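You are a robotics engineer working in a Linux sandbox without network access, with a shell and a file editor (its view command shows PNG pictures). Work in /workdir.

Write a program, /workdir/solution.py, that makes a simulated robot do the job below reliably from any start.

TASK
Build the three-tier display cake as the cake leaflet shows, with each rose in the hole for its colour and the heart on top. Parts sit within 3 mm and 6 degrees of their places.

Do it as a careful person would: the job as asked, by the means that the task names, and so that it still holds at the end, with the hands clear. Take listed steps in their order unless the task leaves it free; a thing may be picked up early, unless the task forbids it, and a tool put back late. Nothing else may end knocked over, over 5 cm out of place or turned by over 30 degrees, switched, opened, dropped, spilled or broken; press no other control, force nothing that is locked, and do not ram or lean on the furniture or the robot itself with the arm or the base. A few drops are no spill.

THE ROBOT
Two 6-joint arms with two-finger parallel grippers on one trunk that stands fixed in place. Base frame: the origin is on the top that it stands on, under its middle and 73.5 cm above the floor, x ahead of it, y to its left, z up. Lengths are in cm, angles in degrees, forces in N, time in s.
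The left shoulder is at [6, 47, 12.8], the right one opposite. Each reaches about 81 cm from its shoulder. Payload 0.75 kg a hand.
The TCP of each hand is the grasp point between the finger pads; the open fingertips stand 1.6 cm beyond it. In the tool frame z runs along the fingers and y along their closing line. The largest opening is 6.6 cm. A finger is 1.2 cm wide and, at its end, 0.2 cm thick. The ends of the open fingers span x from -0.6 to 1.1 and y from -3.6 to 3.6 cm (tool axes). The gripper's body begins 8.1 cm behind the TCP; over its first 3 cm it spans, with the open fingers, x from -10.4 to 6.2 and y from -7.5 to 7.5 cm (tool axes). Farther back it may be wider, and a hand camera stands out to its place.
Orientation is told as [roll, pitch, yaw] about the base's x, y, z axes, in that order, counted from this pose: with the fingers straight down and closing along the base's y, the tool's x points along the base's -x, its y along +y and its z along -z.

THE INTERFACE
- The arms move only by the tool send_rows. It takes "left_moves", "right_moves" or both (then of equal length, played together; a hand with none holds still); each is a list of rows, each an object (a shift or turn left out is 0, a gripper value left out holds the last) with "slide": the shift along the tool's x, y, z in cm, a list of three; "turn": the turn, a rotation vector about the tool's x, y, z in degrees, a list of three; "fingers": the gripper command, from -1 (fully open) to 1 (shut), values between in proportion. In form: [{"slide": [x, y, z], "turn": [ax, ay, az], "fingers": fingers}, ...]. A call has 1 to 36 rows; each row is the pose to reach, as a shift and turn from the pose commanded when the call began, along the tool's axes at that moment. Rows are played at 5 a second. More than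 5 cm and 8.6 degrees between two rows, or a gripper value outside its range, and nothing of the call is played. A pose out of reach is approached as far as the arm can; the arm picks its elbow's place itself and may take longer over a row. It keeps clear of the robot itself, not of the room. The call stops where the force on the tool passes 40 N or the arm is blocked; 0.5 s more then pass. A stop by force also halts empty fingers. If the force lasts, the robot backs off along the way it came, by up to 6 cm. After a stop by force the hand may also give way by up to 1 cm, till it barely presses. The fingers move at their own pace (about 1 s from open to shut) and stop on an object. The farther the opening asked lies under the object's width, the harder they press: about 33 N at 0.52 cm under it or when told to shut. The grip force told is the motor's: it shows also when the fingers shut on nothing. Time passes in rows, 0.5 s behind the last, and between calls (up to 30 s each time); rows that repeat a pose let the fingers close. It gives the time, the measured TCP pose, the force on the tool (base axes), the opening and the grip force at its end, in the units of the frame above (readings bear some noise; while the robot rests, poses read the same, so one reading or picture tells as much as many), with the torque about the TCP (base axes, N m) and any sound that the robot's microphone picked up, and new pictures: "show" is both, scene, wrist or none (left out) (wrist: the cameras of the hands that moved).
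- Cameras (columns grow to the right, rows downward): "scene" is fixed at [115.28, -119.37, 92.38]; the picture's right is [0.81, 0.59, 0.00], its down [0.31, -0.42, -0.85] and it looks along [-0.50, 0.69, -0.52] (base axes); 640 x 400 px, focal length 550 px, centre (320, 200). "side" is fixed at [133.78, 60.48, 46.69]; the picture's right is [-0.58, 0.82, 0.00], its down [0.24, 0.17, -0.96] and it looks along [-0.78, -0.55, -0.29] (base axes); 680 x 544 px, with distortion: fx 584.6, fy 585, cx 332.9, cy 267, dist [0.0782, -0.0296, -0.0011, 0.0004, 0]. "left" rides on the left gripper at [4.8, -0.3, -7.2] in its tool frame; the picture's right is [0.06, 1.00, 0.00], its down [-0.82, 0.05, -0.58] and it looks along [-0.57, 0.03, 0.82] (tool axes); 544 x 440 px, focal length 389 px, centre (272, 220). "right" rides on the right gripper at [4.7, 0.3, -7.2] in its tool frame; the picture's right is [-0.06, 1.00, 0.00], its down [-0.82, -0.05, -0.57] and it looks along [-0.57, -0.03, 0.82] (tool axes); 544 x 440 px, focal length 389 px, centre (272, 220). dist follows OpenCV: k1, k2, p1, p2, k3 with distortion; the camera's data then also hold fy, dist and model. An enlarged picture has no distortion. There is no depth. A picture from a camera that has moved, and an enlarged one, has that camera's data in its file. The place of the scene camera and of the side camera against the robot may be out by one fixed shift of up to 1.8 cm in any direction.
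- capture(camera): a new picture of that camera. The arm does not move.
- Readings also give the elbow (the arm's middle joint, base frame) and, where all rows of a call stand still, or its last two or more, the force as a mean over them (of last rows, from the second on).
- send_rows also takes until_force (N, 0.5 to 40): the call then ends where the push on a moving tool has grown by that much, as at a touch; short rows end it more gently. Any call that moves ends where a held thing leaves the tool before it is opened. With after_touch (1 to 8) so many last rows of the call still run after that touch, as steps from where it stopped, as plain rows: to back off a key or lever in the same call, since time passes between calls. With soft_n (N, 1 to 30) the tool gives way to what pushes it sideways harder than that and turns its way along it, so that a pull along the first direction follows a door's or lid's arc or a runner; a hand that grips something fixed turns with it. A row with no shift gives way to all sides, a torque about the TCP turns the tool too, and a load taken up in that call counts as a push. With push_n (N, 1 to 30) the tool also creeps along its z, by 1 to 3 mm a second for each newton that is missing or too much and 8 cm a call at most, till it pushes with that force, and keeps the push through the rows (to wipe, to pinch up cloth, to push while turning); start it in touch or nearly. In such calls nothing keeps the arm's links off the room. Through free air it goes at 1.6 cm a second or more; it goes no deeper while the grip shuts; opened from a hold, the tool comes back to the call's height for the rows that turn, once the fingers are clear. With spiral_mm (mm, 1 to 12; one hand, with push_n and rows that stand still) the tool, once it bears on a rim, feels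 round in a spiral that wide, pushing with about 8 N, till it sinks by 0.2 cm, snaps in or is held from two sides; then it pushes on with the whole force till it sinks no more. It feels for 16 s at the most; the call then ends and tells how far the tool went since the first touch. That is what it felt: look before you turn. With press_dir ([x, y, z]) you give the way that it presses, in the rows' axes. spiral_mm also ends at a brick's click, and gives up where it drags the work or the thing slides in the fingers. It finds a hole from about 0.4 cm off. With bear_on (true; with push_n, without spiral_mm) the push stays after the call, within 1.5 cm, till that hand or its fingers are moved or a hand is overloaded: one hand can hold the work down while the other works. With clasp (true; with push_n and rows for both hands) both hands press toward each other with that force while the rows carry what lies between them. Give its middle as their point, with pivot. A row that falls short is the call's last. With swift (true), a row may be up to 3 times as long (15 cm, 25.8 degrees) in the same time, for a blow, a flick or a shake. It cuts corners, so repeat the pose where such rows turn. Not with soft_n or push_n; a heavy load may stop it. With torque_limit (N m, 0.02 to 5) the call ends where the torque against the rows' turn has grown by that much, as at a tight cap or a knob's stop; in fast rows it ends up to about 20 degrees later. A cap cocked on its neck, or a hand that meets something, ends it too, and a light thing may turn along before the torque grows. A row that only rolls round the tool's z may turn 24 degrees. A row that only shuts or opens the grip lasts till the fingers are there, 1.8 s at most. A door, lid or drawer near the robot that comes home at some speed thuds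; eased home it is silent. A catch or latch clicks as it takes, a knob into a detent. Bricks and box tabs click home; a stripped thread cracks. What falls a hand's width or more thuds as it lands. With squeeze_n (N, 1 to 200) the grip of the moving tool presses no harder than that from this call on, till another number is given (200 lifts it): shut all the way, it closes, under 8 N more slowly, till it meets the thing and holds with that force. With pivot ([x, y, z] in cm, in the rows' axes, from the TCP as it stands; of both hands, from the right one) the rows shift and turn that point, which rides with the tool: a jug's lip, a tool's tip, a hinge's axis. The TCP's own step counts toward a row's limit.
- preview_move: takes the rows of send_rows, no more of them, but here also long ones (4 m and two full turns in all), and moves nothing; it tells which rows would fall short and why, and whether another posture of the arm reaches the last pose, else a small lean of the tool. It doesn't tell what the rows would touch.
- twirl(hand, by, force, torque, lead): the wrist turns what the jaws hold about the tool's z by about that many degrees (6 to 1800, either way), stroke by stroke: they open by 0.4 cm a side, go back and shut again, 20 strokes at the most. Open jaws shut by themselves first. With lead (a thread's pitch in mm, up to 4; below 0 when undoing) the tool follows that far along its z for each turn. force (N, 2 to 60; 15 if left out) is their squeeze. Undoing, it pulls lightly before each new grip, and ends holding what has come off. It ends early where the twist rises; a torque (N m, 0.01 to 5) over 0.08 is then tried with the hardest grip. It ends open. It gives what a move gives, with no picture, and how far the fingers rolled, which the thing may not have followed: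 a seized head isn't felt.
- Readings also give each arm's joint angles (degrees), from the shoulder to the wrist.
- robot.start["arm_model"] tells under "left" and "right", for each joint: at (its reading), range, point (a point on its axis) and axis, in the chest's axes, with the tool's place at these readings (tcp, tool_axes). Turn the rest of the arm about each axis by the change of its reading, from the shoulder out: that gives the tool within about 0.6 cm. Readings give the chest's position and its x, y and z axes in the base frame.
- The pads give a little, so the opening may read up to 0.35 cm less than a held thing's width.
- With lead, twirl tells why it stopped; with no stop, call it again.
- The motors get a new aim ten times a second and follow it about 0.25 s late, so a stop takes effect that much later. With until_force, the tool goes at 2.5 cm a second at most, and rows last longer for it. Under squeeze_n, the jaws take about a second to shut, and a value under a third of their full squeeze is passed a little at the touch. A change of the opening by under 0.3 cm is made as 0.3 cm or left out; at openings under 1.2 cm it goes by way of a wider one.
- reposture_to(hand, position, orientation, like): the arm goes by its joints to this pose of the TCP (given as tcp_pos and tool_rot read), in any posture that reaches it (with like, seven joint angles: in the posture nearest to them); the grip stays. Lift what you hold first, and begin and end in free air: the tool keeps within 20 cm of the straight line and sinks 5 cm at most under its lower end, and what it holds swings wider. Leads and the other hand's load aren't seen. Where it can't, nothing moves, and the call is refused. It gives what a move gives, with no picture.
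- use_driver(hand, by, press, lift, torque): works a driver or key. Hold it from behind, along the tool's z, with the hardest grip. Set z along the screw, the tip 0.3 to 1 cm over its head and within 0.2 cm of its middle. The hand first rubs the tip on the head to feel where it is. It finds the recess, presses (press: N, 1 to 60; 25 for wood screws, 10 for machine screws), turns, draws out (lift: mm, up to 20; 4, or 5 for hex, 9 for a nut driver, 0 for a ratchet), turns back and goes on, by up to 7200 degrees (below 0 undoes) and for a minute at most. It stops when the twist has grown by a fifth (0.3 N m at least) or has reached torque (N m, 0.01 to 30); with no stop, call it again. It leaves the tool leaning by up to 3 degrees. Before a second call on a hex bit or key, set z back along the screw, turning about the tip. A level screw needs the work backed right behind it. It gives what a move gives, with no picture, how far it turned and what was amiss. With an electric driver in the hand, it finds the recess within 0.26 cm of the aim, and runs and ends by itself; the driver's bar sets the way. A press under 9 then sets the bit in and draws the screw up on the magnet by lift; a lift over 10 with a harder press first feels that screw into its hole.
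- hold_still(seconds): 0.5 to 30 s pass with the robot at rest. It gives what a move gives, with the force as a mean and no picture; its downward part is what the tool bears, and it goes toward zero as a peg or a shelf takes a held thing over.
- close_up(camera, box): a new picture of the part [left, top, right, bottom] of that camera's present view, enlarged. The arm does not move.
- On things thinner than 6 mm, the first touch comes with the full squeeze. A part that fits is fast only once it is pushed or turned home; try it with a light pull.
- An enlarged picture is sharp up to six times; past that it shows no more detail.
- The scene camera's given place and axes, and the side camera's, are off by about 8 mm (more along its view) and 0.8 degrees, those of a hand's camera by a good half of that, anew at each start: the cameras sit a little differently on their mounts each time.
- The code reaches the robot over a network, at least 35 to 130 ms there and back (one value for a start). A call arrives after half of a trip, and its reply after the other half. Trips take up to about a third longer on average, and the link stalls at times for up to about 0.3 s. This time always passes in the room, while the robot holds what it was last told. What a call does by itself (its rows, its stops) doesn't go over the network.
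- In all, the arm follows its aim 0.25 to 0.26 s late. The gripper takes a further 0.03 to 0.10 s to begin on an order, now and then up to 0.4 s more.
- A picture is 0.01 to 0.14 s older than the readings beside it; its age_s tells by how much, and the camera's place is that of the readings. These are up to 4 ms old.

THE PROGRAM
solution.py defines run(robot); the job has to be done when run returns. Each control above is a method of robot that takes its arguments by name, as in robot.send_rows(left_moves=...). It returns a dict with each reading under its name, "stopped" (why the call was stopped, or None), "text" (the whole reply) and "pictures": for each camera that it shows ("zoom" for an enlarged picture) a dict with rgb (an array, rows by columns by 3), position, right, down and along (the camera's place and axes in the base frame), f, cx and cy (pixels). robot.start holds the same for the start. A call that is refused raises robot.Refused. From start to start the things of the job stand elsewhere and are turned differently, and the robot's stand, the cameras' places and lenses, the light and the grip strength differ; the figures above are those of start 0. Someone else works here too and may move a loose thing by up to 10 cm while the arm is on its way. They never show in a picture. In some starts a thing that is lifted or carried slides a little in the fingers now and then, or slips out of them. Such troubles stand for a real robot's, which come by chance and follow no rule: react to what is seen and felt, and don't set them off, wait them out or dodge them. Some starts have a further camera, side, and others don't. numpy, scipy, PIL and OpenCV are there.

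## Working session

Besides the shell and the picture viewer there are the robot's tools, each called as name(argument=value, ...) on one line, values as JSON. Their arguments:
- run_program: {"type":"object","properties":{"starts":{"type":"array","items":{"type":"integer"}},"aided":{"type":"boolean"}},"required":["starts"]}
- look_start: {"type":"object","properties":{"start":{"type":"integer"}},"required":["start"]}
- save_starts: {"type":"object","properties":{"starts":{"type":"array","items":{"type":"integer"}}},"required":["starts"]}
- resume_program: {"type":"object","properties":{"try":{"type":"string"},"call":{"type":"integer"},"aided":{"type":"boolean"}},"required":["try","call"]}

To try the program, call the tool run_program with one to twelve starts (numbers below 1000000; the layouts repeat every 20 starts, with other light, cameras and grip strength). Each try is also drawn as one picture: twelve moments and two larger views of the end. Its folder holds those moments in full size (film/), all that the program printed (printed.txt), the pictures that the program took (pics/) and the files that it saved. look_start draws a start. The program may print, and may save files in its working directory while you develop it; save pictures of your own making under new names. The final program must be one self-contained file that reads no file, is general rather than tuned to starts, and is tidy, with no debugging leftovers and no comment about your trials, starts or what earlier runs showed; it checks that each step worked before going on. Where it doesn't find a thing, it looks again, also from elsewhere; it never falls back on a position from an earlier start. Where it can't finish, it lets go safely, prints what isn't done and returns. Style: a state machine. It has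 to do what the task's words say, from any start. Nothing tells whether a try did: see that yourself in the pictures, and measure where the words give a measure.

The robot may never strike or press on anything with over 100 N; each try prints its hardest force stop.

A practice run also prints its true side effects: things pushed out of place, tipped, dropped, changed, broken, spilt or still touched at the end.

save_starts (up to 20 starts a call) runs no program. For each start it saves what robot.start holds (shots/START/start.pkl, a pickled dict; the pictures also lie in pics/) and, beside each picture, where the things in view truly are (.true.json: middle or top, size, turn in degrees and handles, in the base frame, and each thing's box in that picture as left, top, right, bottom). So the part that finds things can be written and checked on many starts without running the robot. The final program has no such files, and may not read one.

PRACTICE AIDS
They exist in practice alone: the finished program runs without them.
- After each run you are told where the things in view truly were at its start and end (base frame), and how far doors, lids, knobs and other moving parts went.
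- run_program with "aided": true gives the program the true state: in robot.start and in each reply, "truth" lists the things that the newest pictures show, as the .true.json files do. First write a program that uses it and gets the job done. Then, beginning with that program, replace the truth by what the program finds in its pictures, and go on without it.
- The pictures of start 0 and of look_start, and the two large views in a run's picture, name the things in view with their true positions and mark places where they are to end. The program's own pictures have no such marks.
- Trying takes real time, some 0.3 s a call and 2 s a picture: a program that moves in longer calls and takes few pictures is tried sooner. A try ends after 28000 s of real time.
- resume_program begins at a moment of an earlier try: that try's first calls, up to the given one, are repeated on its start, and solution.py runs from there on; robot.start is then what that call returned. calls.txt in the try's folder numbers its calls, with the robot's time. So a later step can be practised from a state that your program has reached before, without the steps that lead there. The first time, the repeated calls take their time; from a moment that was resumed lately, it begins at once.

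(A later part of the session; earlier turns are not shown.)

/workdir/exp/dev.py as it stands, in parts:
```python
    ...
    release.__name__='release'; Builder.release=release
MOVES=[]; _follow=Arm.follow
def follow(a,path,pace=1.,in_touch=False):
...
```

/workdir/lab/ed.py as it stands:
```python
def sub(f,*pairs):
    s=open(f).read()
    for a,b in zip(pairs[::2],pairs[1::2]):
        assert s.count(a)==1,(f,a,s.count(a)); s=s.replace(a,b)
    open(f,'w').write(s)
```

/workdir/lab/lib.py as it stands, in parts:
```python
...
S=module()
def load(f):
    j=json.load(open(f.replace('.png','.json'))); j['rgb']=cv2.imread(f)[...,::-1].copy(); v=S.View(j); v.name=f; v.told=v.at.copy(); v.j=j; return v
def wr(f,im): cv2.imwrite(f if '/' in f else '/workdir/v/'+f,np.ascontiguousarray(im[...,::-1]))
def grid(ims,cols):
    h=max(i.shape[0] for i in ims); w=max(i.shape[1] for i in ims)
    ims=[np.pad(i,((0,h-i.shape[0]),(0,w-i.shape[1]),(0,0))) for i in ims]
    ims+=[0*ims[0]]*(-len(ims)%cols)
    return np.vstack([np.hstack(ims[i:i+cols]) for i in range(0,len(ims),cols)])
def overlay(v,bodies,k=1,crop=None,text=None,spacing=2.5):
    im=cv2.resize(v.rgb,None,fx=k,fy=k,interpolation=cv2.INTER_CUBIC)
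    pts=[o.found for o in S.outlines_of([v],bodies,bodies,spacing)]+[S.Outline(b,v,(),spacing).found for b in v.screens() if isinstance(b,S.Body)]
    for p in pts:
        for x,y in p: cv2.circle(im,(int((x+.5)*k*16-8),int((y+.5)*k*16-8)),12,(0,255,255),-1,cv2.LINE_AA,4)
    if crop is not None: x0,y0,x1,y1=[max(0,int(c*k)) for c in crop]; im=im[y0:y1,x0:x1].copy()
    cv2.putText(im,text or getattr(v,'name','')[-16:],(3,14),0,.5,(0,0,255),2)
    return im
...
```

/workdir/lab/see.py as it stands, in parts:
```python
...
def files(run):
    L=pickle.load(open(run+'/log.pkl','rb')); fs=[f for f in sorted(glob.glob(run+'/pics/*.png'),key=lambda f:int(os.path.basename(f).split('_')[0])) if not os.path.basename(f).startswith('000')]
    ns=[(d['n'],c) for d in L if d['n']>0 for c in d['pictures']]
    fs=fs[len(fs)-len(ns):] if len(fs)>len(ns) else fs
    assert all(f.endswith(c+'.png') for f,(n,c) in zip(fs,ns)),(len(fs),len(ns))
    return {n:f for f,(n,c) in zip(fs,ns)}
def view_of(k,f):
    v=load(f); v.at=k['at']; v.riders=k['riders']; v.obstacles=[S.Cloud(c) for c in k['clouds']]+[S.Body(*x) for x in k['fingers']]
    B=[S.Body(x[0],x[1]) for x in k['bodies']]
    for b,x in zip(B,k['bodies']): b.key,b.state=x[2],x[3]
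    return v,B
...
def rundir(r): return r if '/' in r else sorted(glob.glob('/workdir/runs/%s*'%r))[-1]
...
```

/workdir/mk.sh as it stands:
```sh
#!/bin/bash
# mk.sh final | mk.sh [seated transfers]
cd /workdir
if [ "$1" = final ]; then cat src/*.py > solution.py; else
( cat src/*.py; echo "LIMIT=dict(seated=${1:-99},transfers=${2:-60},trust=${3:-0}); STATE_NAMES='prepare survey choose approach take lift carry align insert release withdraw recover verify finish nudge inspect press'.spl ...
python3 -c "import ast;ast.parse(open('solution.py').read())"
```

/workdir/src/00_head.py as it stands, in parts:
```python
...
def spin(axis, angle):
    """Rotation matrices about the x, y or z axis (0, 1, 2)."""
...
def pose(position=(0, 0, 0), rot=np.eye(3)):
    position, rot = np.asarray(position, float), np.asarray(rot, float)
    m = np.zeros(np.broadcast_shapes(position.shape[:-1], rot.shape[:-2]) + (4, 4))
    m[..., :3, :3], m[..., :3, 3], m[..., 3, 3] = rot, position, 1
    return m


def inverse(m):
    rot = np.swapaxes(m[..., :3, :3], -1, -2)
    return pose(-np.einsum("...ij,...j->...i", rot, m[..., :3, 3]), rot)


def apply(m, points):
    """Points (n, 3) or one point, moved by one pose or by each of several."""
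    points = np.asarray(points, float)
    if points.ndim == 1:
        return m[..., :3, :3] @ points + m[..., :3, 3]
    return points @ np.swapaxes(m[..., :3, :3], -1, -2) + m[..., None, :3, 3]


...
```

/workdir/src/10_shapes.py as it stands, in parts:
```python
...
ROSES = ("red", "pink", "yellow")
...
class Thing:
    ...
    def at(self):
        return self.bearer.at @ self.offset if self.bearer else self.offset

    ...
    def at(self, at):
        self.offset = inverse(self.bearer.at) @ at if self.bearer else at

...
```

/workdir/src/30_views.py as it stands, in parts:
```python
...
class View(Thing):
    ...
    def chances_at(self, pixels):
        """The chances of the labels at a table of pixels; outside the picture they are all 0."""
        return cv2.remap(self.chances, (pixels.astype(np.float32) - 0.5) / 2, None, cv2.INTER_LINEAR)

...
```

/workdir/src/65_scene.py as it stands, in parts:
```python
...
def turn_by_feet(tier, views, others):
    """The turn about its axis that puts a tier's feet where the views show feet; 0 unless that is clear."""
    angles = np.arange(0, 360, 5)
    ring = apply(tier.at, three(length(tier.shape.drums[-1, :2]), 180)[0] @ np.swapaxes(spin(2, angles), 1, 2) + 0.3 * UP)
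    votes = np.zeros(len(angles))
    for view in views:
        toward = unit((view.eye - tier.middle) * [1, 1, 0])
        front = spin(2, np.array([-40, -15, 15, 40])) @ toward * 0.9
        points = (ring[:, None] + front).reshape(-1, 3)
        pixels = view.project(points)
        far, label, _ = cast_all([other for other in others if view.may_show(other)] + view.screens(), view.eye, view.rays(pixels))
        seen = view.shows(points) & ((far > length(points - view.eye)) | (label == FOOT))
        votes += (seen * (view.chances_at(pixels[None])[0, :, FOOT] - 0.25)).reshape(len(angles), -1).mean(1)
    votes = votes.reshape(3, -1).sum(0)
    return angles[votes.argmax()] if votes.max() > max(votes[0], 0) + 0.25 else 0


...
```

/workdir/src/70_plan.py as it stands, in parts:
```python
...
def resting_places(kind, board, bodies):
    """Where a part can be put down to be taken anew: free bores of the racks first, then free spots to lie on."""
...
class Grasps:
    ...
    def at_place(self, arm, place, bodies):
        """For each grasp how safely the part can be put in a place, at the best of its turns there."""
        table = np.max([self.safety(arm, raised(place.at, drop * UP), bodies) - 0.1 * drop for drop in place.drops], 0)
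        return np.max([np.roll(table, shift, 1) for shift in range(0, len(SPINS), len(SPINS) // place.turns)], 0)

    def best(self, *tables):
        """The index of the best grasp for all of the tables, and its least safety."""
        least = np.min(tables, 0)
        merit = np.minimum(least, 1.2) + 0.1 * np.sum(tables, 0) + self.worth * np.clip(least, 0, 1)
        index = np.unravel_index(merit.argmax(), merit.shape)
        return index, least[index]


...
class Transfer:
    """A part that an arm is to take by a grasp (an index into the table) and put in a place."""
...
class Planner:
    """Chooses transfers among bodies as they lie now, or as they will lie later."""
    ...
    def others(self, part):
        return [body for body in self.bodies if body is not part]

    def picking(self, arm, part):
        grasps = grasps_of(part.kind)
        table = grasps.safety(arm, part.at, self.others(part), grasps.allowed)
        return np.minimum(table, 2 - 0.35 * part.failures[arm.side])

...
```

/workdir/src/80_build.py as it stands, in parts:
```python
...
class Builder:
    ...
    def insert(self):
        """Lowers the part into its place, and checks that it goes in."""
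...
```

```bash
cd /workdir && cat src/70_plan.py; cat /tmp/l2a.log /tmp/l2b.log
```

```text
# ---------------------------------------------------------------------------------------------- places

SUNK = {"pillar": 1.8, "red": 1.67, "pink": 1.67, "yellow": 1.67, "heart": 1.76, "middle": 0.7, "top": 0.7}
PILLAR_RISE = 4.0  # from a tier's top to the feet of the next
SYMMETRY = {"heart": 6, "middle": 3, "top": 3}  # how many turns of a part about its axis fit its place
LEAFLET_STEPS = [("bottom", ("pillar",)), ("bottom", ("pink", "red")), ("bottom", ("middle",)), ("middle", ("pillar",)),
                 ("middle", ("yellow",)), ("middle", ("top",)), ("top", ("heart",))]


class Place(Thing):
    """Where a part of some kind can be put on a bearer.  `sunk` is how deep it goes in; at 0 it only lies there."""

    def __init__(self, kind, bearer, offset, sunk):
        super().__init__(bearer.at @ offset, bearer=bearer)
        self.kind, self.sunk, self.final = kind, sunk, bearer.kind in TIER_TOP
        self.turns = 1 if kind in SYMMETRY and not sunk else SYMMETRY.get(kind, len(SPINS))
        self.drops = (0, 1.0) if kind in ROSES and self.final else (0,)  # a stem that is well in slides home by itself

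    def holds(self, body):
        """Whether a body sits in this place, as far as pictures can tell."""
        if body.kind != self.kind:
            return False
        at = inverse(self.at) @ body.at
        turned = wrap(bearing(at[:3, 0]), 360 / SYMMETRY[self.kind]) if self.kind in SYMMETRY else 0
        tilt_limit = 14 if self.kind in ROSES else 5
        middle = np.array([0, 0, 2.7]) if self.kind in ROSES else body.shape.middle
        return length(apply(at, middle) - middle) < 0.27 and angle_between(at[:3, 2], UP) < tilt_limit and abs(turned) < 6


@functools.cache
def places_on(tier, kind):
    """The places on a tier for a kind of part."""
    if kind == "heart":
        offsets = [UP * (KNOB_TOP[tier.kind] - SUNK[kind])]
    elif kind in TIER_TOP:
        offsets = [UP * (TIER_TOP[tier.kind] + PILLAR_RISE)]
    else:
        offsets = HOLES[tier.kind][kind] + UP * (TIER_TOP[tier.kind] - SUNK[kind])
    return [Place(kind, tier, pose(offset), SUNK[kind]) for offset in offsets]


def resting_places(kind, board, bodies):
    """Where a part can be put down to be taken anew: free bores of the racks first, then free spots to lie on."""
    loose = [body for body in bodies if body.kind not in ("table", "board")]

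    def room(points):
        return np.min([body.distance(apply(board.at, points), 9) for body in loose], 0)

    if kind in SMALL_PARTS:
        bores = np.array([(x, y + offset, top) for x, y, _, _, top, radius, offsets in RACKS for offset in offsets
                          if (radius > 0.5) == (kind == "pillar")])
        for bore in bores[room(bores) > 2]:
            yield Place(kind, board, pose(bore - SUNK[kind] * UP), SUNK[kind])
    shape = SHAPES[kind]
    spots = np.array(list(itertools.product(np.arange(-17, 19, 1.0), np.arange(-50, 51, 1.0), [0])))
    beyond = np.maximum(np.maximum(MAT_X[0] - spots[:, 0], spots[:, 0] - MAT_X[1]), np.abs(spots[:, 1]) - MAT_Y[1])
    spots[:, 2] = np.where(beyond < 0, BOARD_TOP, 0)
    racks = np.min([length(np.maximum(np.abs(spots[:, :2] - (x, y)) - (wide, long), 0)) for x, y, wide, long, *_ in RACKS], 0)
    free = np.minimum.reduce([room(spots + UP), racks + 1, np.abs(beyond - 0.4) + 1]) - shape.radius
    free[apply(board.at, spots)[:, 0] > 62] = 0
    worth = np.minimum(free, 3) - 0.02 * np.abs(spots[:, 1]) - 0.5 * (beyond > 0)
    rest = pose(shape.half[0] * UP, spin(1, 90)) @ pose(-shape.middle) if kind in SMALL_PARTS else pose()
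    for _ in range(14):
        best = np.where(free > 0.7, worth, -np.inf).argmax()
        if free[best] > 0.7:
            free[length(spots - spots[best]) < 7] = 0
            for angle in range(0, 360 if kind in SMALL_PARTS else 120, 30):
                yield Place(kind, board, pose(spots[best], spin(2, angle)) @ rest, 0)


# ---------------------------------------------------------------------------------------------- grasps

PAD = np.array([0.45, 0, 1.0])  # where the fingers are to bear on a part, in the tool's axes
SPINS = np.arange(0, 360, 10)
TILTS = (-120, -100, -80, -65, -55, -45, -35, -20, 0, 15, 27, 36, 43, 50, 56, 62, 68, 75, 82, 90, 105, 120, 140, 160)
FINGER_ROOM = 0.3  # the least between each open finger and the part
STAND_OFF = 4.5  # how far the hand keeps from a grasp before and after it
FINGER_GAP, HAND_GAP = 0.3, 1.0  # the gaps to other things that count as one unit of safety


@dataclasses.dataclass
class Grip:
    """A way to pinch a part about a centre (y, z), with the closing line leaning out of the part's level.

    The hand can turn about that line (tilts) and about the part's axis (spins).  The pads lie `short` of the centre.
    """

    centre: tuple
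    width: float
    worth: float = 0
    lean: float = 0
    short: float = 0
    spins: tuple = tuple(SPINS)
    tilts: tuple = TILTS

    def tools(self, tilt):
        """The tool's poses in the part's axes, for all spins."""
        pad = pose([-self.short * np.sign(tilt), *self.centre], spin(0, self.lean) @ tool_rot(0, tilt))
        return pose(rot=spin(2, SPINS)) @ pad @ pose(-PAD)


ROSE_GRIPS = [Grip((0, 2.9), 2.6), *(Grip((0, 2.75), 2.6, -0.5, lean, tilts=TILTS[3:18]) for lean in (20, -20)),
              *(Grip((0, 1.85), 3.7, -0.7, lean, tilts=(90,)) for lean in (90, -90))]
GRIPS = {
    "pillar": [Grip((0, 3.5), 1.8, 0.2), Grip((0, 4.2), 1.8)],
    "heart": [Grip((0, 4.4), 0.62, 0.3, spins=(90, 270)), Grip((0, 4.9), 4.5, 0.1, spins=(0, 180)),
              Grip((0, 4.9), 4.5, 0, 0, 0.45, (0, 180)),
              *(Grip((0.56 * side, 4.44), 3.8, -0.3, 45 * side, 0.45, (0, 180)) for side in (1, -1))],
    "middle": [Grip((0, 6.4), 1.74, tilts=TILTS[8:18])], "top": [Grip((0, 5.8), 1.74, tilts=TILTS[8:18])],
    **dict.fromkeys(ROSES, ROSE_GRIPS)}


class Grasps:
    """The ways to hold a kind of part: a table of tool poses in the part's axes, by grip and tilt and then by spin."""

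    def __init__(self, kind):
        rows = [(grip, tilt) for grip in GRIPS[kind] for tilt in grip.tilts]
        self.kind, self.widths = kind, np.array([grip.width for grip, _ in rows])
        self.tools = np.array([grip.tools(tilt) for grip, tilt in rows])
        self.allowed = np.array([np.isin(SPINS, grip.spins) for grip, _ in rows])
        self.worth = np.array([grip.worth - 0.006 * abs(tilt - 48) for grip, tilt in rows])[:, None]

    def safety(self, arm, at, bodies, allowed=True):
        """For each grasp on a part at a pose how safe the arm's posture is; 1 is ample, under 0 it can't be."""
        tools = at @ self.tools
        result = np.where(allowed, spare_travel(arm.joints_for(tools)), -1)
        for width in np.unique(self.widths):
            some = (result > 0) & (self.widths == width)[:, None]
            if some.any():
                result[some] = tool_safety(arm, tools[some], width + 2 * FINGER_ROOM, bodies, Body(self.kind, at))
        return result

    def at_place(self, arm, place, bodies):
        """For each grasp how safely the part can be put in a place, at the best of its turns there."""
        table = np.max([self.safety(arm, raised(place.at, drop * UP), bodies) - 0.1 * drop for drop in place.drops], 0)
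        return np.max([np.roll(table, shift, 1) for shift in range(0, len(SPINS), len(SPINS) // place.turns)], 0)

    def best(self, *tables):
        """The index of the best grasp for all of the tables, and its least safety."""
        least = np.min(tables, 0)
        merit = np.minimum(least, 1.2) + 0.1 * np.sum(tables, 0) + self.worth * np.clip(least, 0, 1)
        index = np.unravel_index(merit.argmax(), merit.shape)
        return index, least[index]


grasps_of = functools.cache(Grasps)


def tool_safety(arm, tools, opening, bodies, part):
    """How safe the arm is at tool poses where its open fingers stand about a part."""
    q = arm.joints_for(tools)
    result = np.minimum(spare_travel(q), spare_travel(arm.joints_for(raised(tools, 2 * UP))) + 0.5).clip(None, 2)
    some = result > 0
    result[some] = np.minimum(result[some], finger_clearance(tools[some], opening, bodies, 2 * FINGER_GAP) / FINGER_GAP)
    some = result > 0
    result[some] = np.minimum(result[some], clearance(arm.balls(q[some], opening), bodies + [part], 2 * HAND_GAP) / HAND_GAP)
    return result


# ---------------------------------------------------------------------------------------------- planning

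@dataclasses.dataclass
class Transfer:
    """A part that an arm is to take by a grasp (an index into the table) and put in a place."""

    arm: Arm
    part: Body
    place: Place
    grasp: tuple
    safety: float

    @property
    def tool(self):
        """The tool's pose in the part's axes."""
        return grasps_of(self.part.kind).tools[self.grasp]

    @property
    def width(self):
        return grasps_of(self.part.kind).widths[self.grasp[0]]


class Planner:
    """Chooses transfers among bodies as they lie now, or as they will lie later."""

    def __init__(self, arms, board, bodies):
        self.arms, self.board, self.bodies = arms, board, bodies
        self.picking, self.placing = functools.cache(self.picking), functools.cache(self.placing)

    def others(self, part):
        return [body for body in self.bodies if body is not part]

    def picking(self, arm, part):
        grasps = grasps_of(part.kind)
        table = grasps.safety(arm, part.at, self.others(part), grasps.allowed)
        return np.minimum(table, 2 - 0.35 * part.failures[arm.side])

    def placing(self, arm, place):
        middle = apply(place.at, SHAPES[place.kind].middle)
        return grasps_of(place.kind).at_place(arm, place, [body for body in self.bodies if length(body.middle - middle) > 1.5])

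    def direct(self, part, place):
        """The safest way to bring a part to a place in one go."""
        best = grasps_of(part.kind).best
        return max((Transfer(arm, part, place, *best(self.picking(arm, part), self.placing(arm, place))) for arm in self.arms),
                   key=lambda transfer: transfer.safety)

    def amended(self, transfer, tool):
        """The transfer by the best of the grasps that are like a pose of the tool."""
        arm, part, grasps = transfer.arm, transfer.part, grasps_of(transfer.part.kind)
        apart = length(turn_of((inverse(tool) @ part.at @ grasps.tools)[..., :3, :3].reshape(-1, 3, 3))).reshape(grasps.allowed.shape)
        like = grasps.allowed & (apart < 15) & (grasps.widths == transfer.width)[:, None]
        picking = np.minimum(grasps.safety(arm, part.at, self.others(part), like), 1.3) * (1 - apart.clip(0, 15) / 40)
        return Transfer(arm, part, transfer.place, *grasps.best(picking, self.placing(arm, transfer.place).clip(0.05)))

    def allotted(self, parts, places):
        """Direct transfers that fill the places with parts of their kinds, shared out so that all are safest."""
        transfers = []
        for kind in sorted({place.kind for place in places}):
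            table = [[self.direct(part, place) for place in places if place.kind == kind] for part in parts if part.kind == kind]
            if table:
                costs = [[-min(max(t.safety, 0), 1) ** 0.5 - 0.01 * t.safety for t in row] for row in table]
                transfers += [table[row][column] for row, column in zip(*linear_sum_assignment(costs))]
        return transfers

    def urgency(self, transfer, places):
        """How hard the transfer would be once the other places are filled."""
        grasps = grasps_of(transfer.part.kind)
        filled = self.others(transfer.part) + [Body(p.kind, p.at) for p in places if p is not transfer.place]
        later = grasps.best(self.picking(transfer.arm, transfer.part), grasps.at_place(transfer.arm, transfer.place, filled))
        return 0.01 * length(transfer.place.middle - transfer.arm.shoulder) - min(later[1], 1)

    def detour(self, part, place, then):
        """A transfer to a resting place from which the part can go on to its place, among the bodies of a later plan."""
        grasps, best = grasps_of(part.kind), None
        takers = [arm for arm in self.arms if self.picking(arm, part).max() > 0]
        givers = [arm for arm in self.arms if then.placing(arm, place).max() > 0]
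        if not takers or not givers:
            return None
        enough = min(1, max(self.picking(arm, part).max() for arm in takers) - 0.1,
                     max(then.placing(arm, place).max() for arm in givers) - 0.1)
        for rest in resting_places(part.kind, self.board, self.others(part) + then.others(part)):
            first = max((Transfer(arm, part, rest, *grasps.best(self.picking(arm, part), grasps.at_place(arm, rest, self.others(part))))
                         for arm in takers), key=lambda transfer: transfer.safety)
            if first.safety > (best.safety if best else 0):
                onward = [grasps.best(grasps.safety(arm, rest.at, then.others(part), grasps.allowed), then.placing(arm, place))[1]
                          for arm in givers]
                first.safety = min(first.safety, max(onward))
                best = first if first.safety > (best.safety if best else 0) else best
            if best and best.safety >= enough:
                break
        return best

    def choose(self, parts, places):
        """The next transfer toward filling the places, or None."""
        transfers = self.allotted(parts, places)
        detours = None
        for needed in (0.7, 0.35, 0.02):
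            safe = [transfer for transfer in transfers if transfer.safety >= needed]
            if safe:
                return max(safe, key=lambda transfer: self.urgency(transfer, places))
            if detours is None:
                pairs = [(t.part, t.place) for t in transfers]
                pairs += [(part, pairs[0][1]) for part in parts if pairs and part.kind == pairs[0][1].kind
                          and all(part is not other for other, _ in pairs)]
                detours = [detour for detour in (self.detour(part, place, self) for part, place in pairs) if detour]
            detour = max(detours, key=lambda transfer: transfer.safety, default=None)
            if detour and detour.safety >= needed and detour.safety > 0.2 + max(t.safety for t in transfers):
                return detour
        return None

    def foresee(self, steps, tiers):
        """A transfer that fetches a part early which the growing cake would put out of reach, or None.

        `steps` are the leaflet's steps that are left, `tiers` the tiers that are in the cake.
        """
        loose = [body for body in self.bodies if body.kind in SUNK and not body.seat]
        cake, tiers = [body for body in self.bodies if body not in loose], dict(tiers)
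        for index, (tier, kinds) in enumerate(steps):
            places = [place for kind in kinds for place in places_on(tiers[tier], kind)]
            waiting = [part for part in loose if any(part.kind in later for _, later in steps[index + 1:]) and part.kind not in kinds]
            if index and kinds != ("pillar",):
                then = Planner(self.arms, self.board, cake + waiting)
                for transfer in then.allotted(loose, places):
                    detour = transfer.safety < 0.6 and self.detour(transfer.part, transfer.place, then)
                    if detour and detour.safety > max(transfer.safety, 0.1) + 0.25:
                        return detour
            placed = [Body(place.kind, place.at) for place in places]
            cake, tiers = cake + placed, {**tiers, **{body.kind: body for body in placed}}
        return None

    def set_down(self, arm, places):
        """The first of some places in which the arm can put what it holds, or else the safest: the part's pose there."""
        part, best = arm.held, (0, None)
        for place in places:
            turns = pose(rot=spin(2, np.arange(place.turns) * 360 / place.turns))
            poses = np.concatenate([raised(place.at, drop * UP) @ turns for drop in place.drops])
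            tools = poses @ inverse(part.offset)
            safety = tool_safety(arm, tools, arm.opening + 2 * FINGER_ROOM, self.others(part), Body(part.kind, place.at))
            merit = np.minimum(safety, 1.3) - 0.2 * np.repeat(place.drops, place.turns)
            index = (merit - 0.002 * np.abs(arm.joints_for(tools) - arm.q).max(1)).argmax()
            if safety[index] > best[0]:
                best = safety[index], Thing(poses[index], bearer=place)
            if best[0] > (0.02 if place.final else 0.6):
                break
        return best[1]


def widest_opening(tool, width, bodies):
    """The opening that leaves the fingers as much room to a part between them as to the things about it."""
    rooms = np.array([1.0, 0.8, 0.65, 0.5, 0.4, FINGER_ROOM])
    gaps = [finger_clearance(tool[None], width + 2 * room, bodies, 2)[0] for room in rooms]
    return min(width + 2 * rooms[(np.minimum(rooms, gaps) + 0.25 * rooms).argmax()], FULL_OPENING)


def way_out(arm, tool, bodies):
    """The freest straight way for the open hand from a pose, between back along the fingers and upward."""
    ways = unit([UP * share - tool[:3, 2] * (1 - share) for share in (0, 0.3, 0.6, 1)])
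    merits = []
    for way in ways:
        tools = np.array([raised(tool, way * far) for far in (0.7, 1.4, 2.2, 3.2, STAND_OFF)])
        q = arm.joints_for(tools)
        merits.append(min(finger_clearance(tools, arm.opening_asked, bodies, 0.5).min(), spare_travel(q).min(),
                          clearance(arm.balls(q, arm.opening_asked), bodies, 1.5).min() / 3) - 0.03 * len(merits))
    return ways[np.argmax(merits)]


def viewpoints(arm, point, away, elevations, bodies, screens):
    """Joints, clear of the bodies, at which the hand's camera sees a point past the screens; the nearest come first."""
    count = 1500
    outward = (spin(2, RANDOM.uniform(0, 360, count)) @ spin(1, 90 - RANDOM.uniform(*elevations, count)))[..., 2]
    eyes = point + outward * RANDOM.uniform(away, 1.25 * away, (count, 1))
    roll = np.where(RANDOM.random(count) < 0.6, RANDOM.normal(0, 20, count), RANDOM.uniform(-180, 180, count))
    rot = tool_rot(bearing(-outward), angle_between(outward, UP), roll) @ spin(1, 27)
    tools = pose(eyes - rot @ CAMERA_IN_TOOL, rot)
    q = arm.joints_for(tools)
    good = (spare_travel(q) > 1) & (np.abs(q[:, 3]) < 125) & (np.abs(tools[:, :2, 3] - [50, 0]) < [28, 60]).all(1)
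    good[good] = arm.gaps(q[good], bodies, 3) > 2.8
    sight = np.linspace(point + 4 * outward[good], eyes[good], 12, axis=1)
    good[good] = clearance(np.pad(sight, ((0, 0), (0, 0), (0, 1))), screens, 1) > 0.8
    return sorted(q[good][:12], key=lambda joints: np.abs(joints - arm.q).max())
```

```bash
cd /workdir && cat lab/see.py lab/lib.py lab/tr.sh lab/ed.py lab/calls.py; cat /tmp/l2a.log /tmp/l2b.log; free -m; nproc
```

```text
# usage: see.py run n1 n2 ... [k=zoom] [cols=] [net=1] [raw=1]
from lib import *
def files(run):
    L=pickle.load(open(run+'/log.pkl','rb')); fs=[f for f in sorted(glob.glob(run+'/pics/*.png'),key=lambda f:int(os.path.basename(f).split('_')[0])) if not os.path.basename(f).startswith('000')]
    ns=[(d['n'],c) for d in L if d['n']>0 for c in d['pictures']]
    fs=fs[len(fs)-len(ns):] if len(fs)>len(ns) else fs
    assert all(f.endswith(c+'.png') for f,(n,c) in zip(fs,ns)),(len(fs),len(ns))
    return {n:f for f,(n,c) in zip(fs,ns)}
def view_of(k,f):
    v=load(f); v.at=k['at']; v.riders=k['riders']; v.obstacles=[S.Cloud(c) for c in k['clouds']]+[S.Body(*x) for x in k['fingers']]
    B=[S.Body(x[0],x[1]) for x in k['bodies']]
    for b,x in zip(B,k['bodies']): b.key,b.state=x[2],x[3]
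    return v,B
PAL=np.array([[60,60,60],[120,80,160],[150,150,90],[0,0,0],[255,255,255],[255,150,200],[200,200,100],[0,120,0],[0,255,0],[0,90,90],[150,0,0],[160,80,110],[140,140,0],[0,200,255],[0,100,255],[0,255,200],[255,0,0],[255,120,180],[255,255,0],[0,160,60],[255,0,255],[255,140,0],[40,40,140],[190,170,140]],np.uint8)
def netpic(v): return cv2.resize((v.chances@PAL).astype(np.uint8),None,fx=2,fy=2)
def rundir(r): return r if '/' in r else sorted(glob.glob('/workdir/runs/%s*'%r))[-1]
if __name__=='__main__':
    run=rundir(sys.argv[1]); o=dict(a.split('=') for a in sys.argv[2:] if '=' in a); F=files(run); K={k['n']:k for k in pickle.load(open(run+'/looks.pkl','rb'))}; ims=[]
    for n in [int(a) for a in sys.argv[2:] if '=' not in a]:
        if n in K: v,B=view_of(K[n],F[n])
        else: v,B=load(F[n]),[]
        k=float(o.get('k',1)); crop=eval(o['crop']) if 'crop' in o else None
        if 'raw' in o: v.riders=[]; v.obstacles=[]; B=[]
        ims.append(overlay(v,B,k,crop,str(n),spacing=float(o.get('sp',4))))
        if 'net' in o:
            im=cv2.resize(netpic(v),None,fx=k,fy=k)
            if crop: im=im[int(crop[1]*k):int(crop[3]*k),int(crop[0]*k):int(crop[2]*k)]
            ims.append(im)
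    wr('a.png',grid(ims,int(o.get('cols',2))))
import os
os.environ.setdefault('OPENBLAS_NUM_THREADS','1')
import sys,types,glob,json,pickle,numpy as np,cv2
sys.path.insert(0,'/workdir/lab')
np.set_printoptions(linewidth=200,suppress=True,precision=2)
def module(pat='/workdir/src/*.py'):
    S=types.ModuleType('sol'); sys.modules['sol']=S
    for f in sorted(glob.glob(pat)): exec(compile(open(f).read(),f,'exec'),S.__dict__)
    return S
S=module()
def load(f):
    j=json.load(open(f.replace('.png','.json'))); j['rgb']=cv2.imread(f)[...,::-1].copy(); v=S.View(j); v.name=f; v.told=v.at.copy(); v.j=j; return v
def wr(f,im): cv2.imwrite(f if '/' in f else '/workdir/v/'+f,np.ascontiguousarray(im[...,::-1]))
def grid(ims,cols):
    h=max(i.shape[0] for i in ims); w=max(i.shape[1] for i in ims)
    ims=[np.pad(i,((0,h-i.shape[0]),(0,w-i.shape[1]),(0,0))) for i in ims]
    ims+=[0*ims[0]]*(-len(ims)%cols)
    return np.vstack([np.hstack(ims[i:i+cols]) for i in range(0,len(ims),cols)])
def overlay(v,bodies,k=1,crop=None,text=None,spacing=2.5):
    im=cv2.resize(v.rgb,None,fx=k,fy=k,interpolation=cv2.INTER_CUBIC)
    pts=[o.found for o in S.outlines_of([v],bodies,bodies,spacing)]+[S.Outline(b,v,(),spacing).found for b in v.screens() if isinstance(b,S.Body)]
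    for p in pts:
        for x,y in p: cv2.circle(im,(int((x+.5)*k*16-8),int((y+.5)*k*16-8)),12,(0,255,255),-1,cv2.LINE_AA,4)
    if crop is not None: x0,y0,x1,y1=[max(0,int(c*k)) for c in crop]; im=im[y0:y1,x0:x1].copy()
    cv2.putText(im,text or getattr(v,'name','')[-16:],(3,14),0,.5,(0,0,255),2)
    return im
def raw_edges(o,reach):
    v=o.view
    if not len(o.own): return o
    px=v.project(S.apply(o.body.at,o.own))
    if not hasattr(v,'soft'): v.soft=cv2.GaussianBlur(v.rgb,(0,0),.8)
    t=np.arange(-reach-1,reach+1.01,.5); xy=(px[:,None]+t[None,:,None]*o.normals[:,None]).astype(np.float32)
    tang=(o.normals[:,::-1]*[1,-1]).astype(np.float32)[:,None]
    pr=sum(cv2.remap(v.soft,*(xy+s*tang).transpose(2,0,1).copy(),cv2.INTER_LINEAR,borderMode=cv2.BORDER_REPLICATE).astype(np.float32) for s in(-1,0,1))/3
    d=pr[:,2:]-pr[:,:-2]; t=t[1:-1]
    lum=d.mean(2,keepdims=True); g=np.sqrt((lum[...,0]*.8)**2+4*((d-lum)**2).sum(2))
    if o.body.shape.labels[:2]==[0,1]:   # mat edge: purple to wood
        m=(o.inner==S.MAT); g[m]=np.maximum((d[m]@[1,.6,-1.1]),0)
    peak=np.zeros_like(g); peak[:,1:-1]=np.where((g[:,1:-1]>=g[:,2:])&(g[:,1:-1]>g[:,:-2]),g[:,1:-1],0)
    i=np.clip((np.sqrt(peak)*np.exp(-.5*(t/(.7*reach))**2)).argmax(1),1,len(t)-2); n=np.arange(len(i))
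    a,b,c=g[n,i-1],g[n,i],g[n,i+1]; off=np.clip(.5*(a-c)/(a-2*b+c-1e-6),-1,1)*.5
    o.found=px+(t[i]+off)[:,None]*o.normals
    w=np.clip((peak[n,i]-2.5)/8,0,1)
    w*=np.where(np.isin(o.inner,(S.RED,S.PINK,S.YELLOW)),.3,1)*np.where((o.inner==S.PLATE)&(o.outer==S.TRIM)|(o.inner==S.TRIM)&(o.outer==-1),.15,1)*np.where(o.inner==S.RACK,.5,1)
    o.strength=w; return o
#!/bin/bash
# condensed trace
grep -v "^   look" /workdir/runs/$1*/trace.txt | grep -v "\] \(take\|lift\|align\|insert\|release\|withdraw\|choose\|carry\|prepare\)" | grep -v "takes a .* to the cake" | sed 's/ cpu[0-9]*//; s/ tool z.*->/ ->/; s/  */ /g' | awk '/sits in its place/{printf " OK"; next}{printf "\n%s",$0}END{print ""}' | cut -c1-${2:-170}
def sub(f,*pairs):
    s=open(f).read()
    for a,b in zip(pairs[::2],pairs[1::2]):
        assert s.count(a)==1,(f,a,s.count(a)); s=s.replace(a,b)
    open(f,'w').write(s)
# usage: calls.py run n0 n1  : commanded vs measured
from lib import *
from see import rundir
run=rundir(sys.argv[1]); L=pickle.load(open(run+'/log.pkl','rb')); n0,n1=int(sys.argv[2]),int(sys.argv[3])
for d in L:
    if n0<=d['n']<=n1 and 'time_s' in d and d['call'] not in('capture','close_up'):
        a=d['args']; side=a.get('hand') or ('left' if 'left_moves' in a else 'right' if 'right_moves' in a else None)
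        if not side: continue
        q=np.delete(d[side+'_joint angles'],2)
        print(d['n'],'t%.0f'%d['time_s'],d['call'][:4],side[0],'rows',len(a.get(side+'_moves',[])),'tcp',np.array(d[side+'_tcp_pos']),'q',q.round(1),'aim',d['aim'].round(1) if 'aim' in d else '','F',np.round(d[side+'_ft_force']),'w',d[side+'_gripper_width'],d['stopped'] or '',[k for k in d if k not in L[1] and k not in('truth',)] or '')
               total        used        free      shared  buff/cache   available
Mem:            3984         592        3104          13         520        3392
Swap:              0           0           0
2
```

```bash
cd /workdir && python3 - <<'E'
import sys; sys.path.insert(0,'lab')
from ed import sub
sub('exp/dev.py',"MOVES=[]; _follow","if LIMIT.get('noroses'): LEAFLET_STEPS[:]=[s for s in LEAFLET_STEPS if s[1][0] not in ROSES]\nMOVES=[]; _follow")
sub('mk.sh',"trust=${3:-0})","trust=${3:-0},noroses=${4:-0})")
E
cat > lab/t1.py <<'E'
from see import *
ims=[]
for r in ('016_start9','016_start3','016_start5','016_start1'):
    run=rundir(r); F=files(run); K=pickle.load(open(run+'/looks.pkl','rb')); c=0
    for k in K:
        top=[x for x in k['bodies'] if x[0]=='top']
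        if not top or k['cam']=='zoom': continue
        p=S.apply(S.inverse(k['at']),top[0][1][:3,3]); px=p[:2]/p[2]*k['f']+k['centre']
        if p[2]>5 and p[2]<32 and 40<px[0]<500 and 60<px[1]<400:
            v,B=view_of(k,F[k['n']]); t=[b for b in B if b.kind=='top'][0]; a=S.turn_by_feet(t,[v],B); c+=1
            print(r,k['n'],round(p[2]),a)
            if c in(1,4):
                t.at=t.at@S.pose(rot=S.spin(2,a)); x,y=px; ims.append(overlay(v,[t],2,(max(x-110,0),max(y-110,0),max(x-110,0)+220,max(y-110,0)+220),'%s %d %d'%(r,k['n'],a)))
            if c>=5: break
wr('a.png',grid(ims,4))
E
python3 lab/t1.py; cat /tmp/l2a.log /tmp/l2b.log
```

```text
016_start3 180 30 0
016_start3 183 28 0
016_start3 190 27 0
016_start5 185 23 0
016_start5 188 20 0
016_start5 197 19 0
016_start1 474 27 0
```

View /workdir/v/a.png

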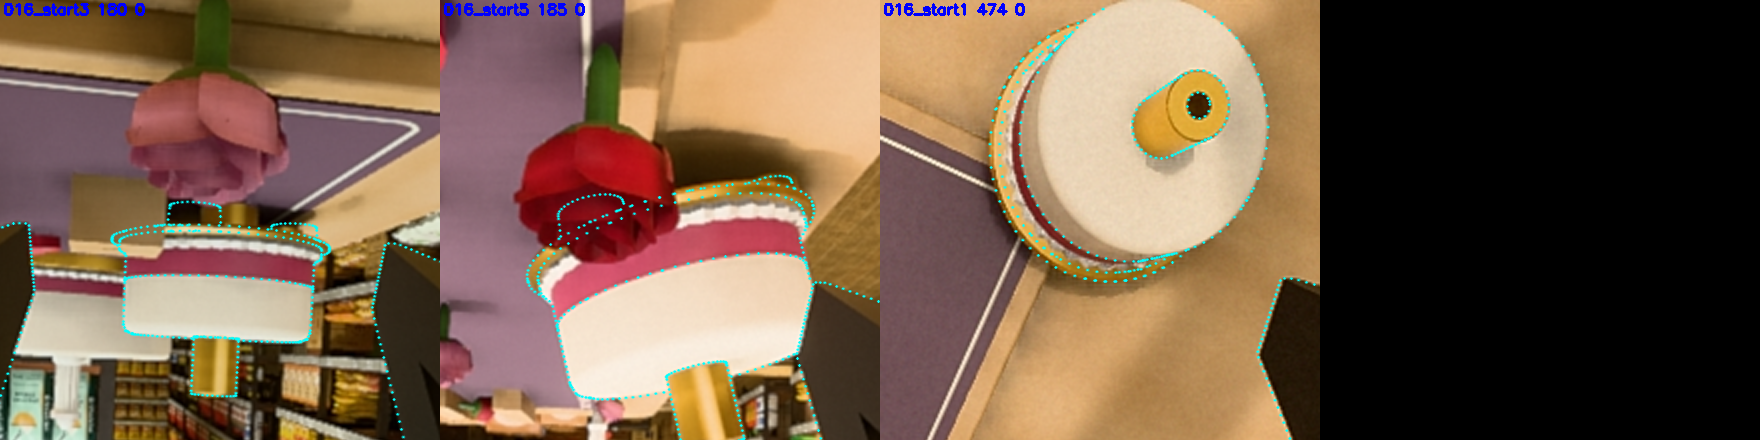

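```bash
cd /workdir && grep -n "middle" runs/016_start3/trace.txt | head -5; awk '/approach middle/{f=1} f{print} /middle tier (sits|does)/{exit}' runs/016_start3/trace.txt | cut -c1-200; cat /tmp/l2a.log /tmp/l2b.log
```

```text
200:The left arm takes a middle tier to the cake.
201:[395 t547 cpu74] approach middle [42.48 21.47  4.78] axis [0.01 0.02 1.  ] tool z [ 0.36 -0.68 -0.64] y [ 0.87  0.48 -0.02] -> [56.32 -0.61 11.01] safety 2.00 w 1.7
216:The middle tier sits in its place.
[395 t547 cpu74] approach middle [42.48 21.47  4.78] axis [0.01 0.02 1.  ] tool z [ 0.36 -0.68 -0.64] y [ 0.87  0.48 -0.02] -> [56.32 -0.61 11.01] safety 2.00 w 1.7
   look [398, 399] l fit 0.43 hand 0.09/0.1 | part a 0.79 d[-0.02 -0.    0.04] 2
[399 t558 cpu74] take
   look [401, 402] l fit 0.41 hand 0.06/0.0 | part a 0.72 d[0.01 0.   0.01] 0
[404 t565 cpu75] lift
   look [406, 407] l fit 0.35 hand 0.13/0.1 | part a 0.58 d[0.03 0.05 0.06] 0 | in hand [-0.06  0.   -0.02  0.15 -0.19  0.03] w 1.76
[407 t567 cpu76] carry
   look [410, 411, 412] l fit 0.39 hand 0.14/0.3 r fit 0.33 hand 0.06/0.2 | part a 0.46 d[0.08 0.08 0.01] 0 | to target [0.03 0.11 2.03] tilt 0.7 yaw 0.2
[412 t577 cpu76] align
   look [418, 419, 420] l fit 0.39 hand 0.08/0.2 r fit 0.30 hand 0.07/0.2 | part a 0.45 d[-0.03 -0.07 -0.03] 0 | to target [-0.04 -0.07  1.05] tilt 0.5 yaw -0.0
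[420 t584 cpu77] insert
   look [422, 423, 424] l fit 0.39 hand 0.05/0.2 r fit 0.34 hand 0.10/0.3 | part a 0.47 d[-0.01 -0.05 -0.02] 0 | to target [ 0.06 -0.13  0.02] tilt 0.2 yaw -0.0
[424 t587 cpu78] release
[425 t592 cpu78] withdraw
   look [427, 428] l fit 0.59 hand 0.03/0.1 | part a 0.67 d[-0.06  0.   -0.05] 1 | to place [-0.01 -0.15 -0.03] tilt 0.2
The middle tier sits in its place.
```

```bash
cd /workdir && python3 lab/see.py 016_start3 410 411 412 180 net=1 cols=4 k=0.9; cat /tmp/l2a.log /tmp/l2b.log
```

```text
(no output)
```

View /workdir/v/a.png

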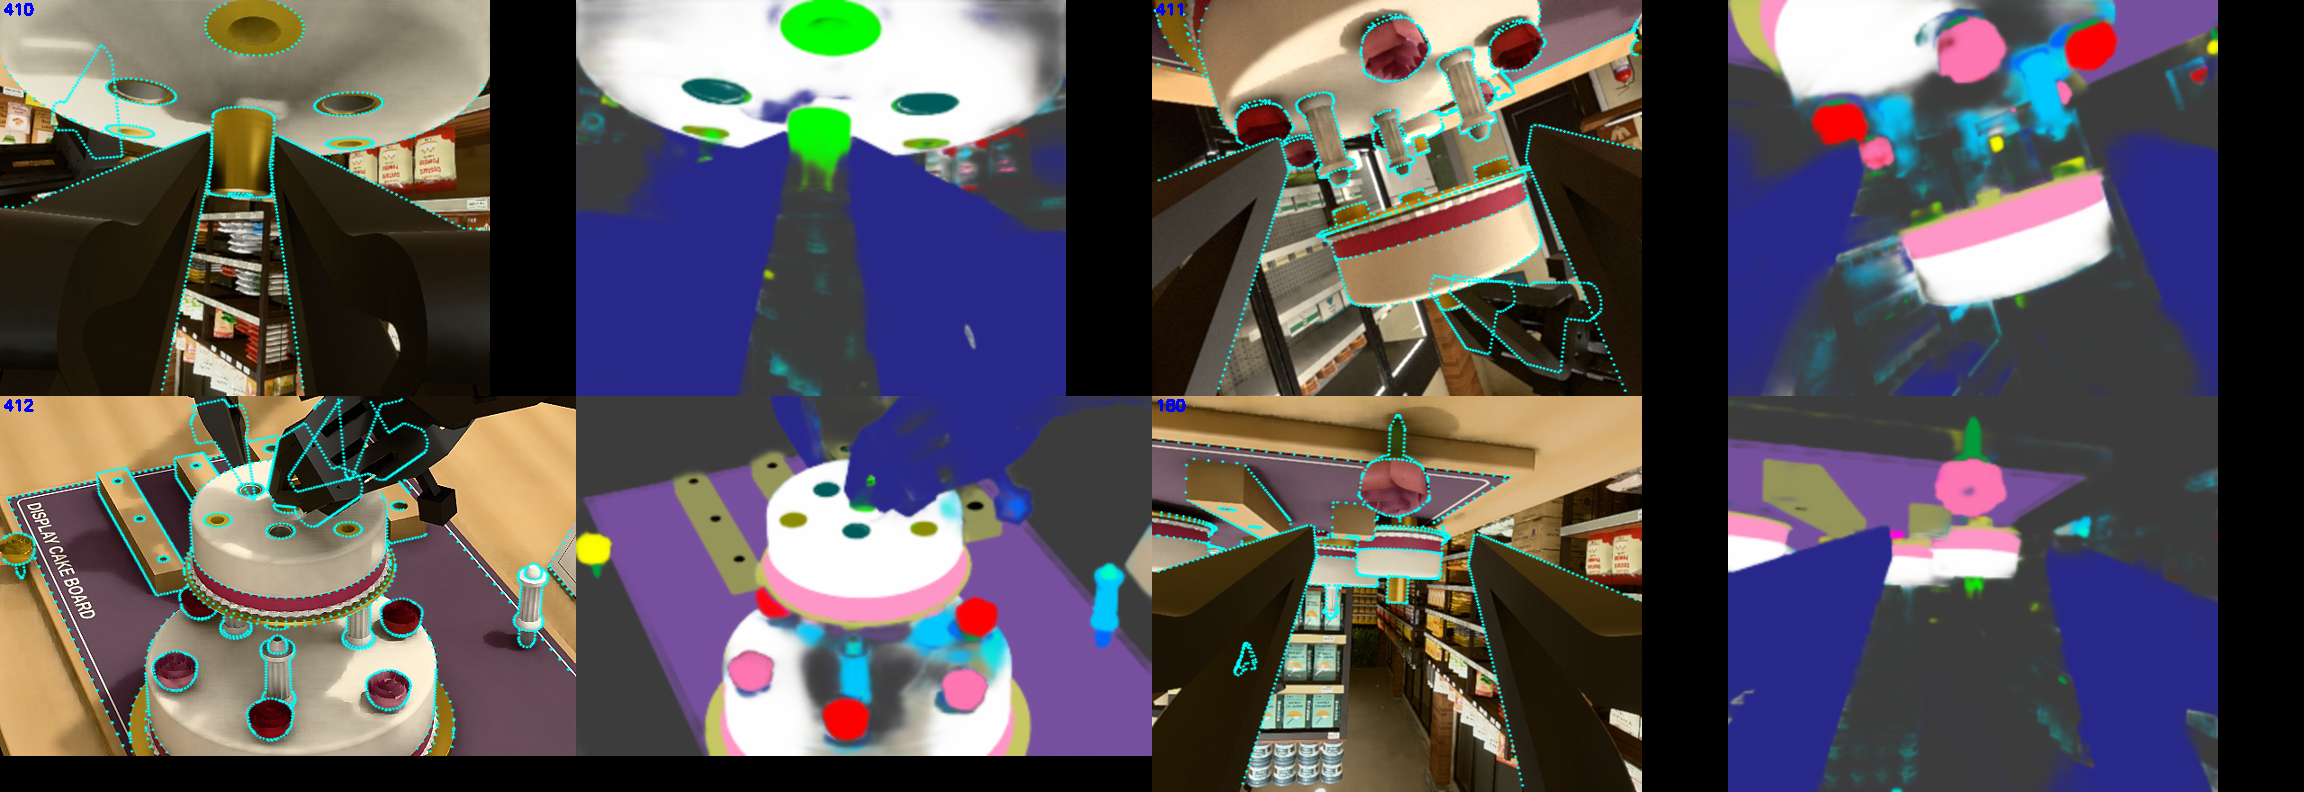

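```bash
cd /workdir && python3 - <<'E'
import sys; sys.path.insert(0,'lab')
from ed import sub
sub('src/65_scene.py',"(view.chances_at(pixels[None])[0, :, FOOT] - 0.25))","(view.chances_at(pixels[None])[0][:, [FOOT, PLATE, KNOB]] @ [1, 0.7, 0.7] - 0.25))")
sub('exp/dev.py',"MOVES=[]; _follow","""if LIMIT.get('noroses'):
    _foresee=Planner.foresee
    def foresee(p,steps,tiers):
        h=[b for b in p.bodies if b.kind=='heart']
        if h and not DEV.get('heart'):
            DEV['heart']=1; h=h[0]; G=grasps_of('heart'); best=None
            for rest in itertools.islice(resting_places('heart',p.board,p.others(h)),12):
                t=Transfer(p.arms[0],h,rest,*G.best(p.picking(p.arms[0],h),G.at_place(p.arms[0],rest,p.others(h))))
                if t.safety>.6: return t
        return _foresee(p,steps,tiers)
    Planner.foresee=foresee
MOVES=[]; _follow""")
E
python3 lab/t1.py; sleep 200; cat /tmp/l2a.log /tmp/l2b.log
```

```text
016_start3 180 30 90
016_start3 183 28 0
016_start3 190 27 0
016_start5 185 23 15
016_start5 188 20 10
016_start5 197 19 0
016_start1 474 27 0
/workdir/runs/016_start9 151 pictures; held: {'middle': (3, 0.81, 0), 'pillar': (19, 0.79, 0), 'red': (7, 0.48, 0), 'pink': (4, 0.55, 0)}
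/workdir/runs/016_start1 164 pictures; held: {'middle': (2, 0.86, 0), 'pillar': (19, 0.84, 0), 'red': (8, 0.53, 0), 'pink': (5, 0.56, 0), 'yellow': (8, 0.51, 0)}
/workdir/runs/013_start8 39 pictures; held: {'pillar': (1, 0.87, 0)}
/workdir/runs/014_start8 68 pictures; held: {'pillar': (18, 0.78, 0)}
/workdir/runs/016_start3 144 pictures; held: {'middle': (1, 0.87, 0), 'pillar': (17, 0.79, 0), 'red': (9, 0.54, 0), 'pink': (9, 0.55, 0), 'yellow': (7, 0.54, 0)}
/workdir/runs/016_start5 210 pictures; held: {'middle': (3, 0.84, 0), 'pillar': (41, 0.8, 0), 'red': (10, 0.54, 0), 'pink': (8, 0.51, 0), 'yellow': (10, 0.48, 0)}
```

```bash
cd /workdir && tail -3 net/v1.log; cat > /tmp/chain.sh <<'E'
cd /workdir
while pgrep -f lab/l2.py >/dev/null; do sleep 2; done
python3 lab/train.py v2 7500 0.02 v1 'c2?' 'c1?':0.4 v0:0.2 > net/v2.log 2>&1
E
(nohup bash /tmp/chain.sh >/dev/null 2>&1 &); ./mk.sh 99 13 1 1; sleep 45; cat /tmp/l2a.log /tmp/l2b.log | cut -c1-80; cat net/v2.log; ls v/c2*
```

```text
8500 loss 0.3075 t 1974
8750 loss 0.3097 t 2035
9000 loss 0.2858 t 2095
/workdir/runs/016_start9 151 pictures; held: {'middle': (3, 0.81, 0), 'pillar': 
/workdir/runs/016_start1 164 pictures; held: {'middle': (2, 0.86, 0), 'pillar': 
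/workdir/runs/013_start8 39 pictures; held: {'pillar': (1, 0.87, 0)}
/workdir/runs/014_start8 68 pictures; held: {'pillar': (18, 0.78, 0)}
/workdir/runs/016_start3 144 pictures; held: {'middle': (1, 0.87, 0), 'pillar': 
/workdir/runs/016_start5 210 pictures; held: {'middle': (3, 0.84, 0), 'pillar': 
/workdir/runs/015_start8 110 pictures; held: {'middle': (1, 0.86, 0), 'pillar': 
/workdir/runs/014_start9 33 pictures; held: {'pillar': (13, 0.75, 0)}
346.1535589694977
v/c2b_0.pngcat: net/v2.log: No such file or directory
```

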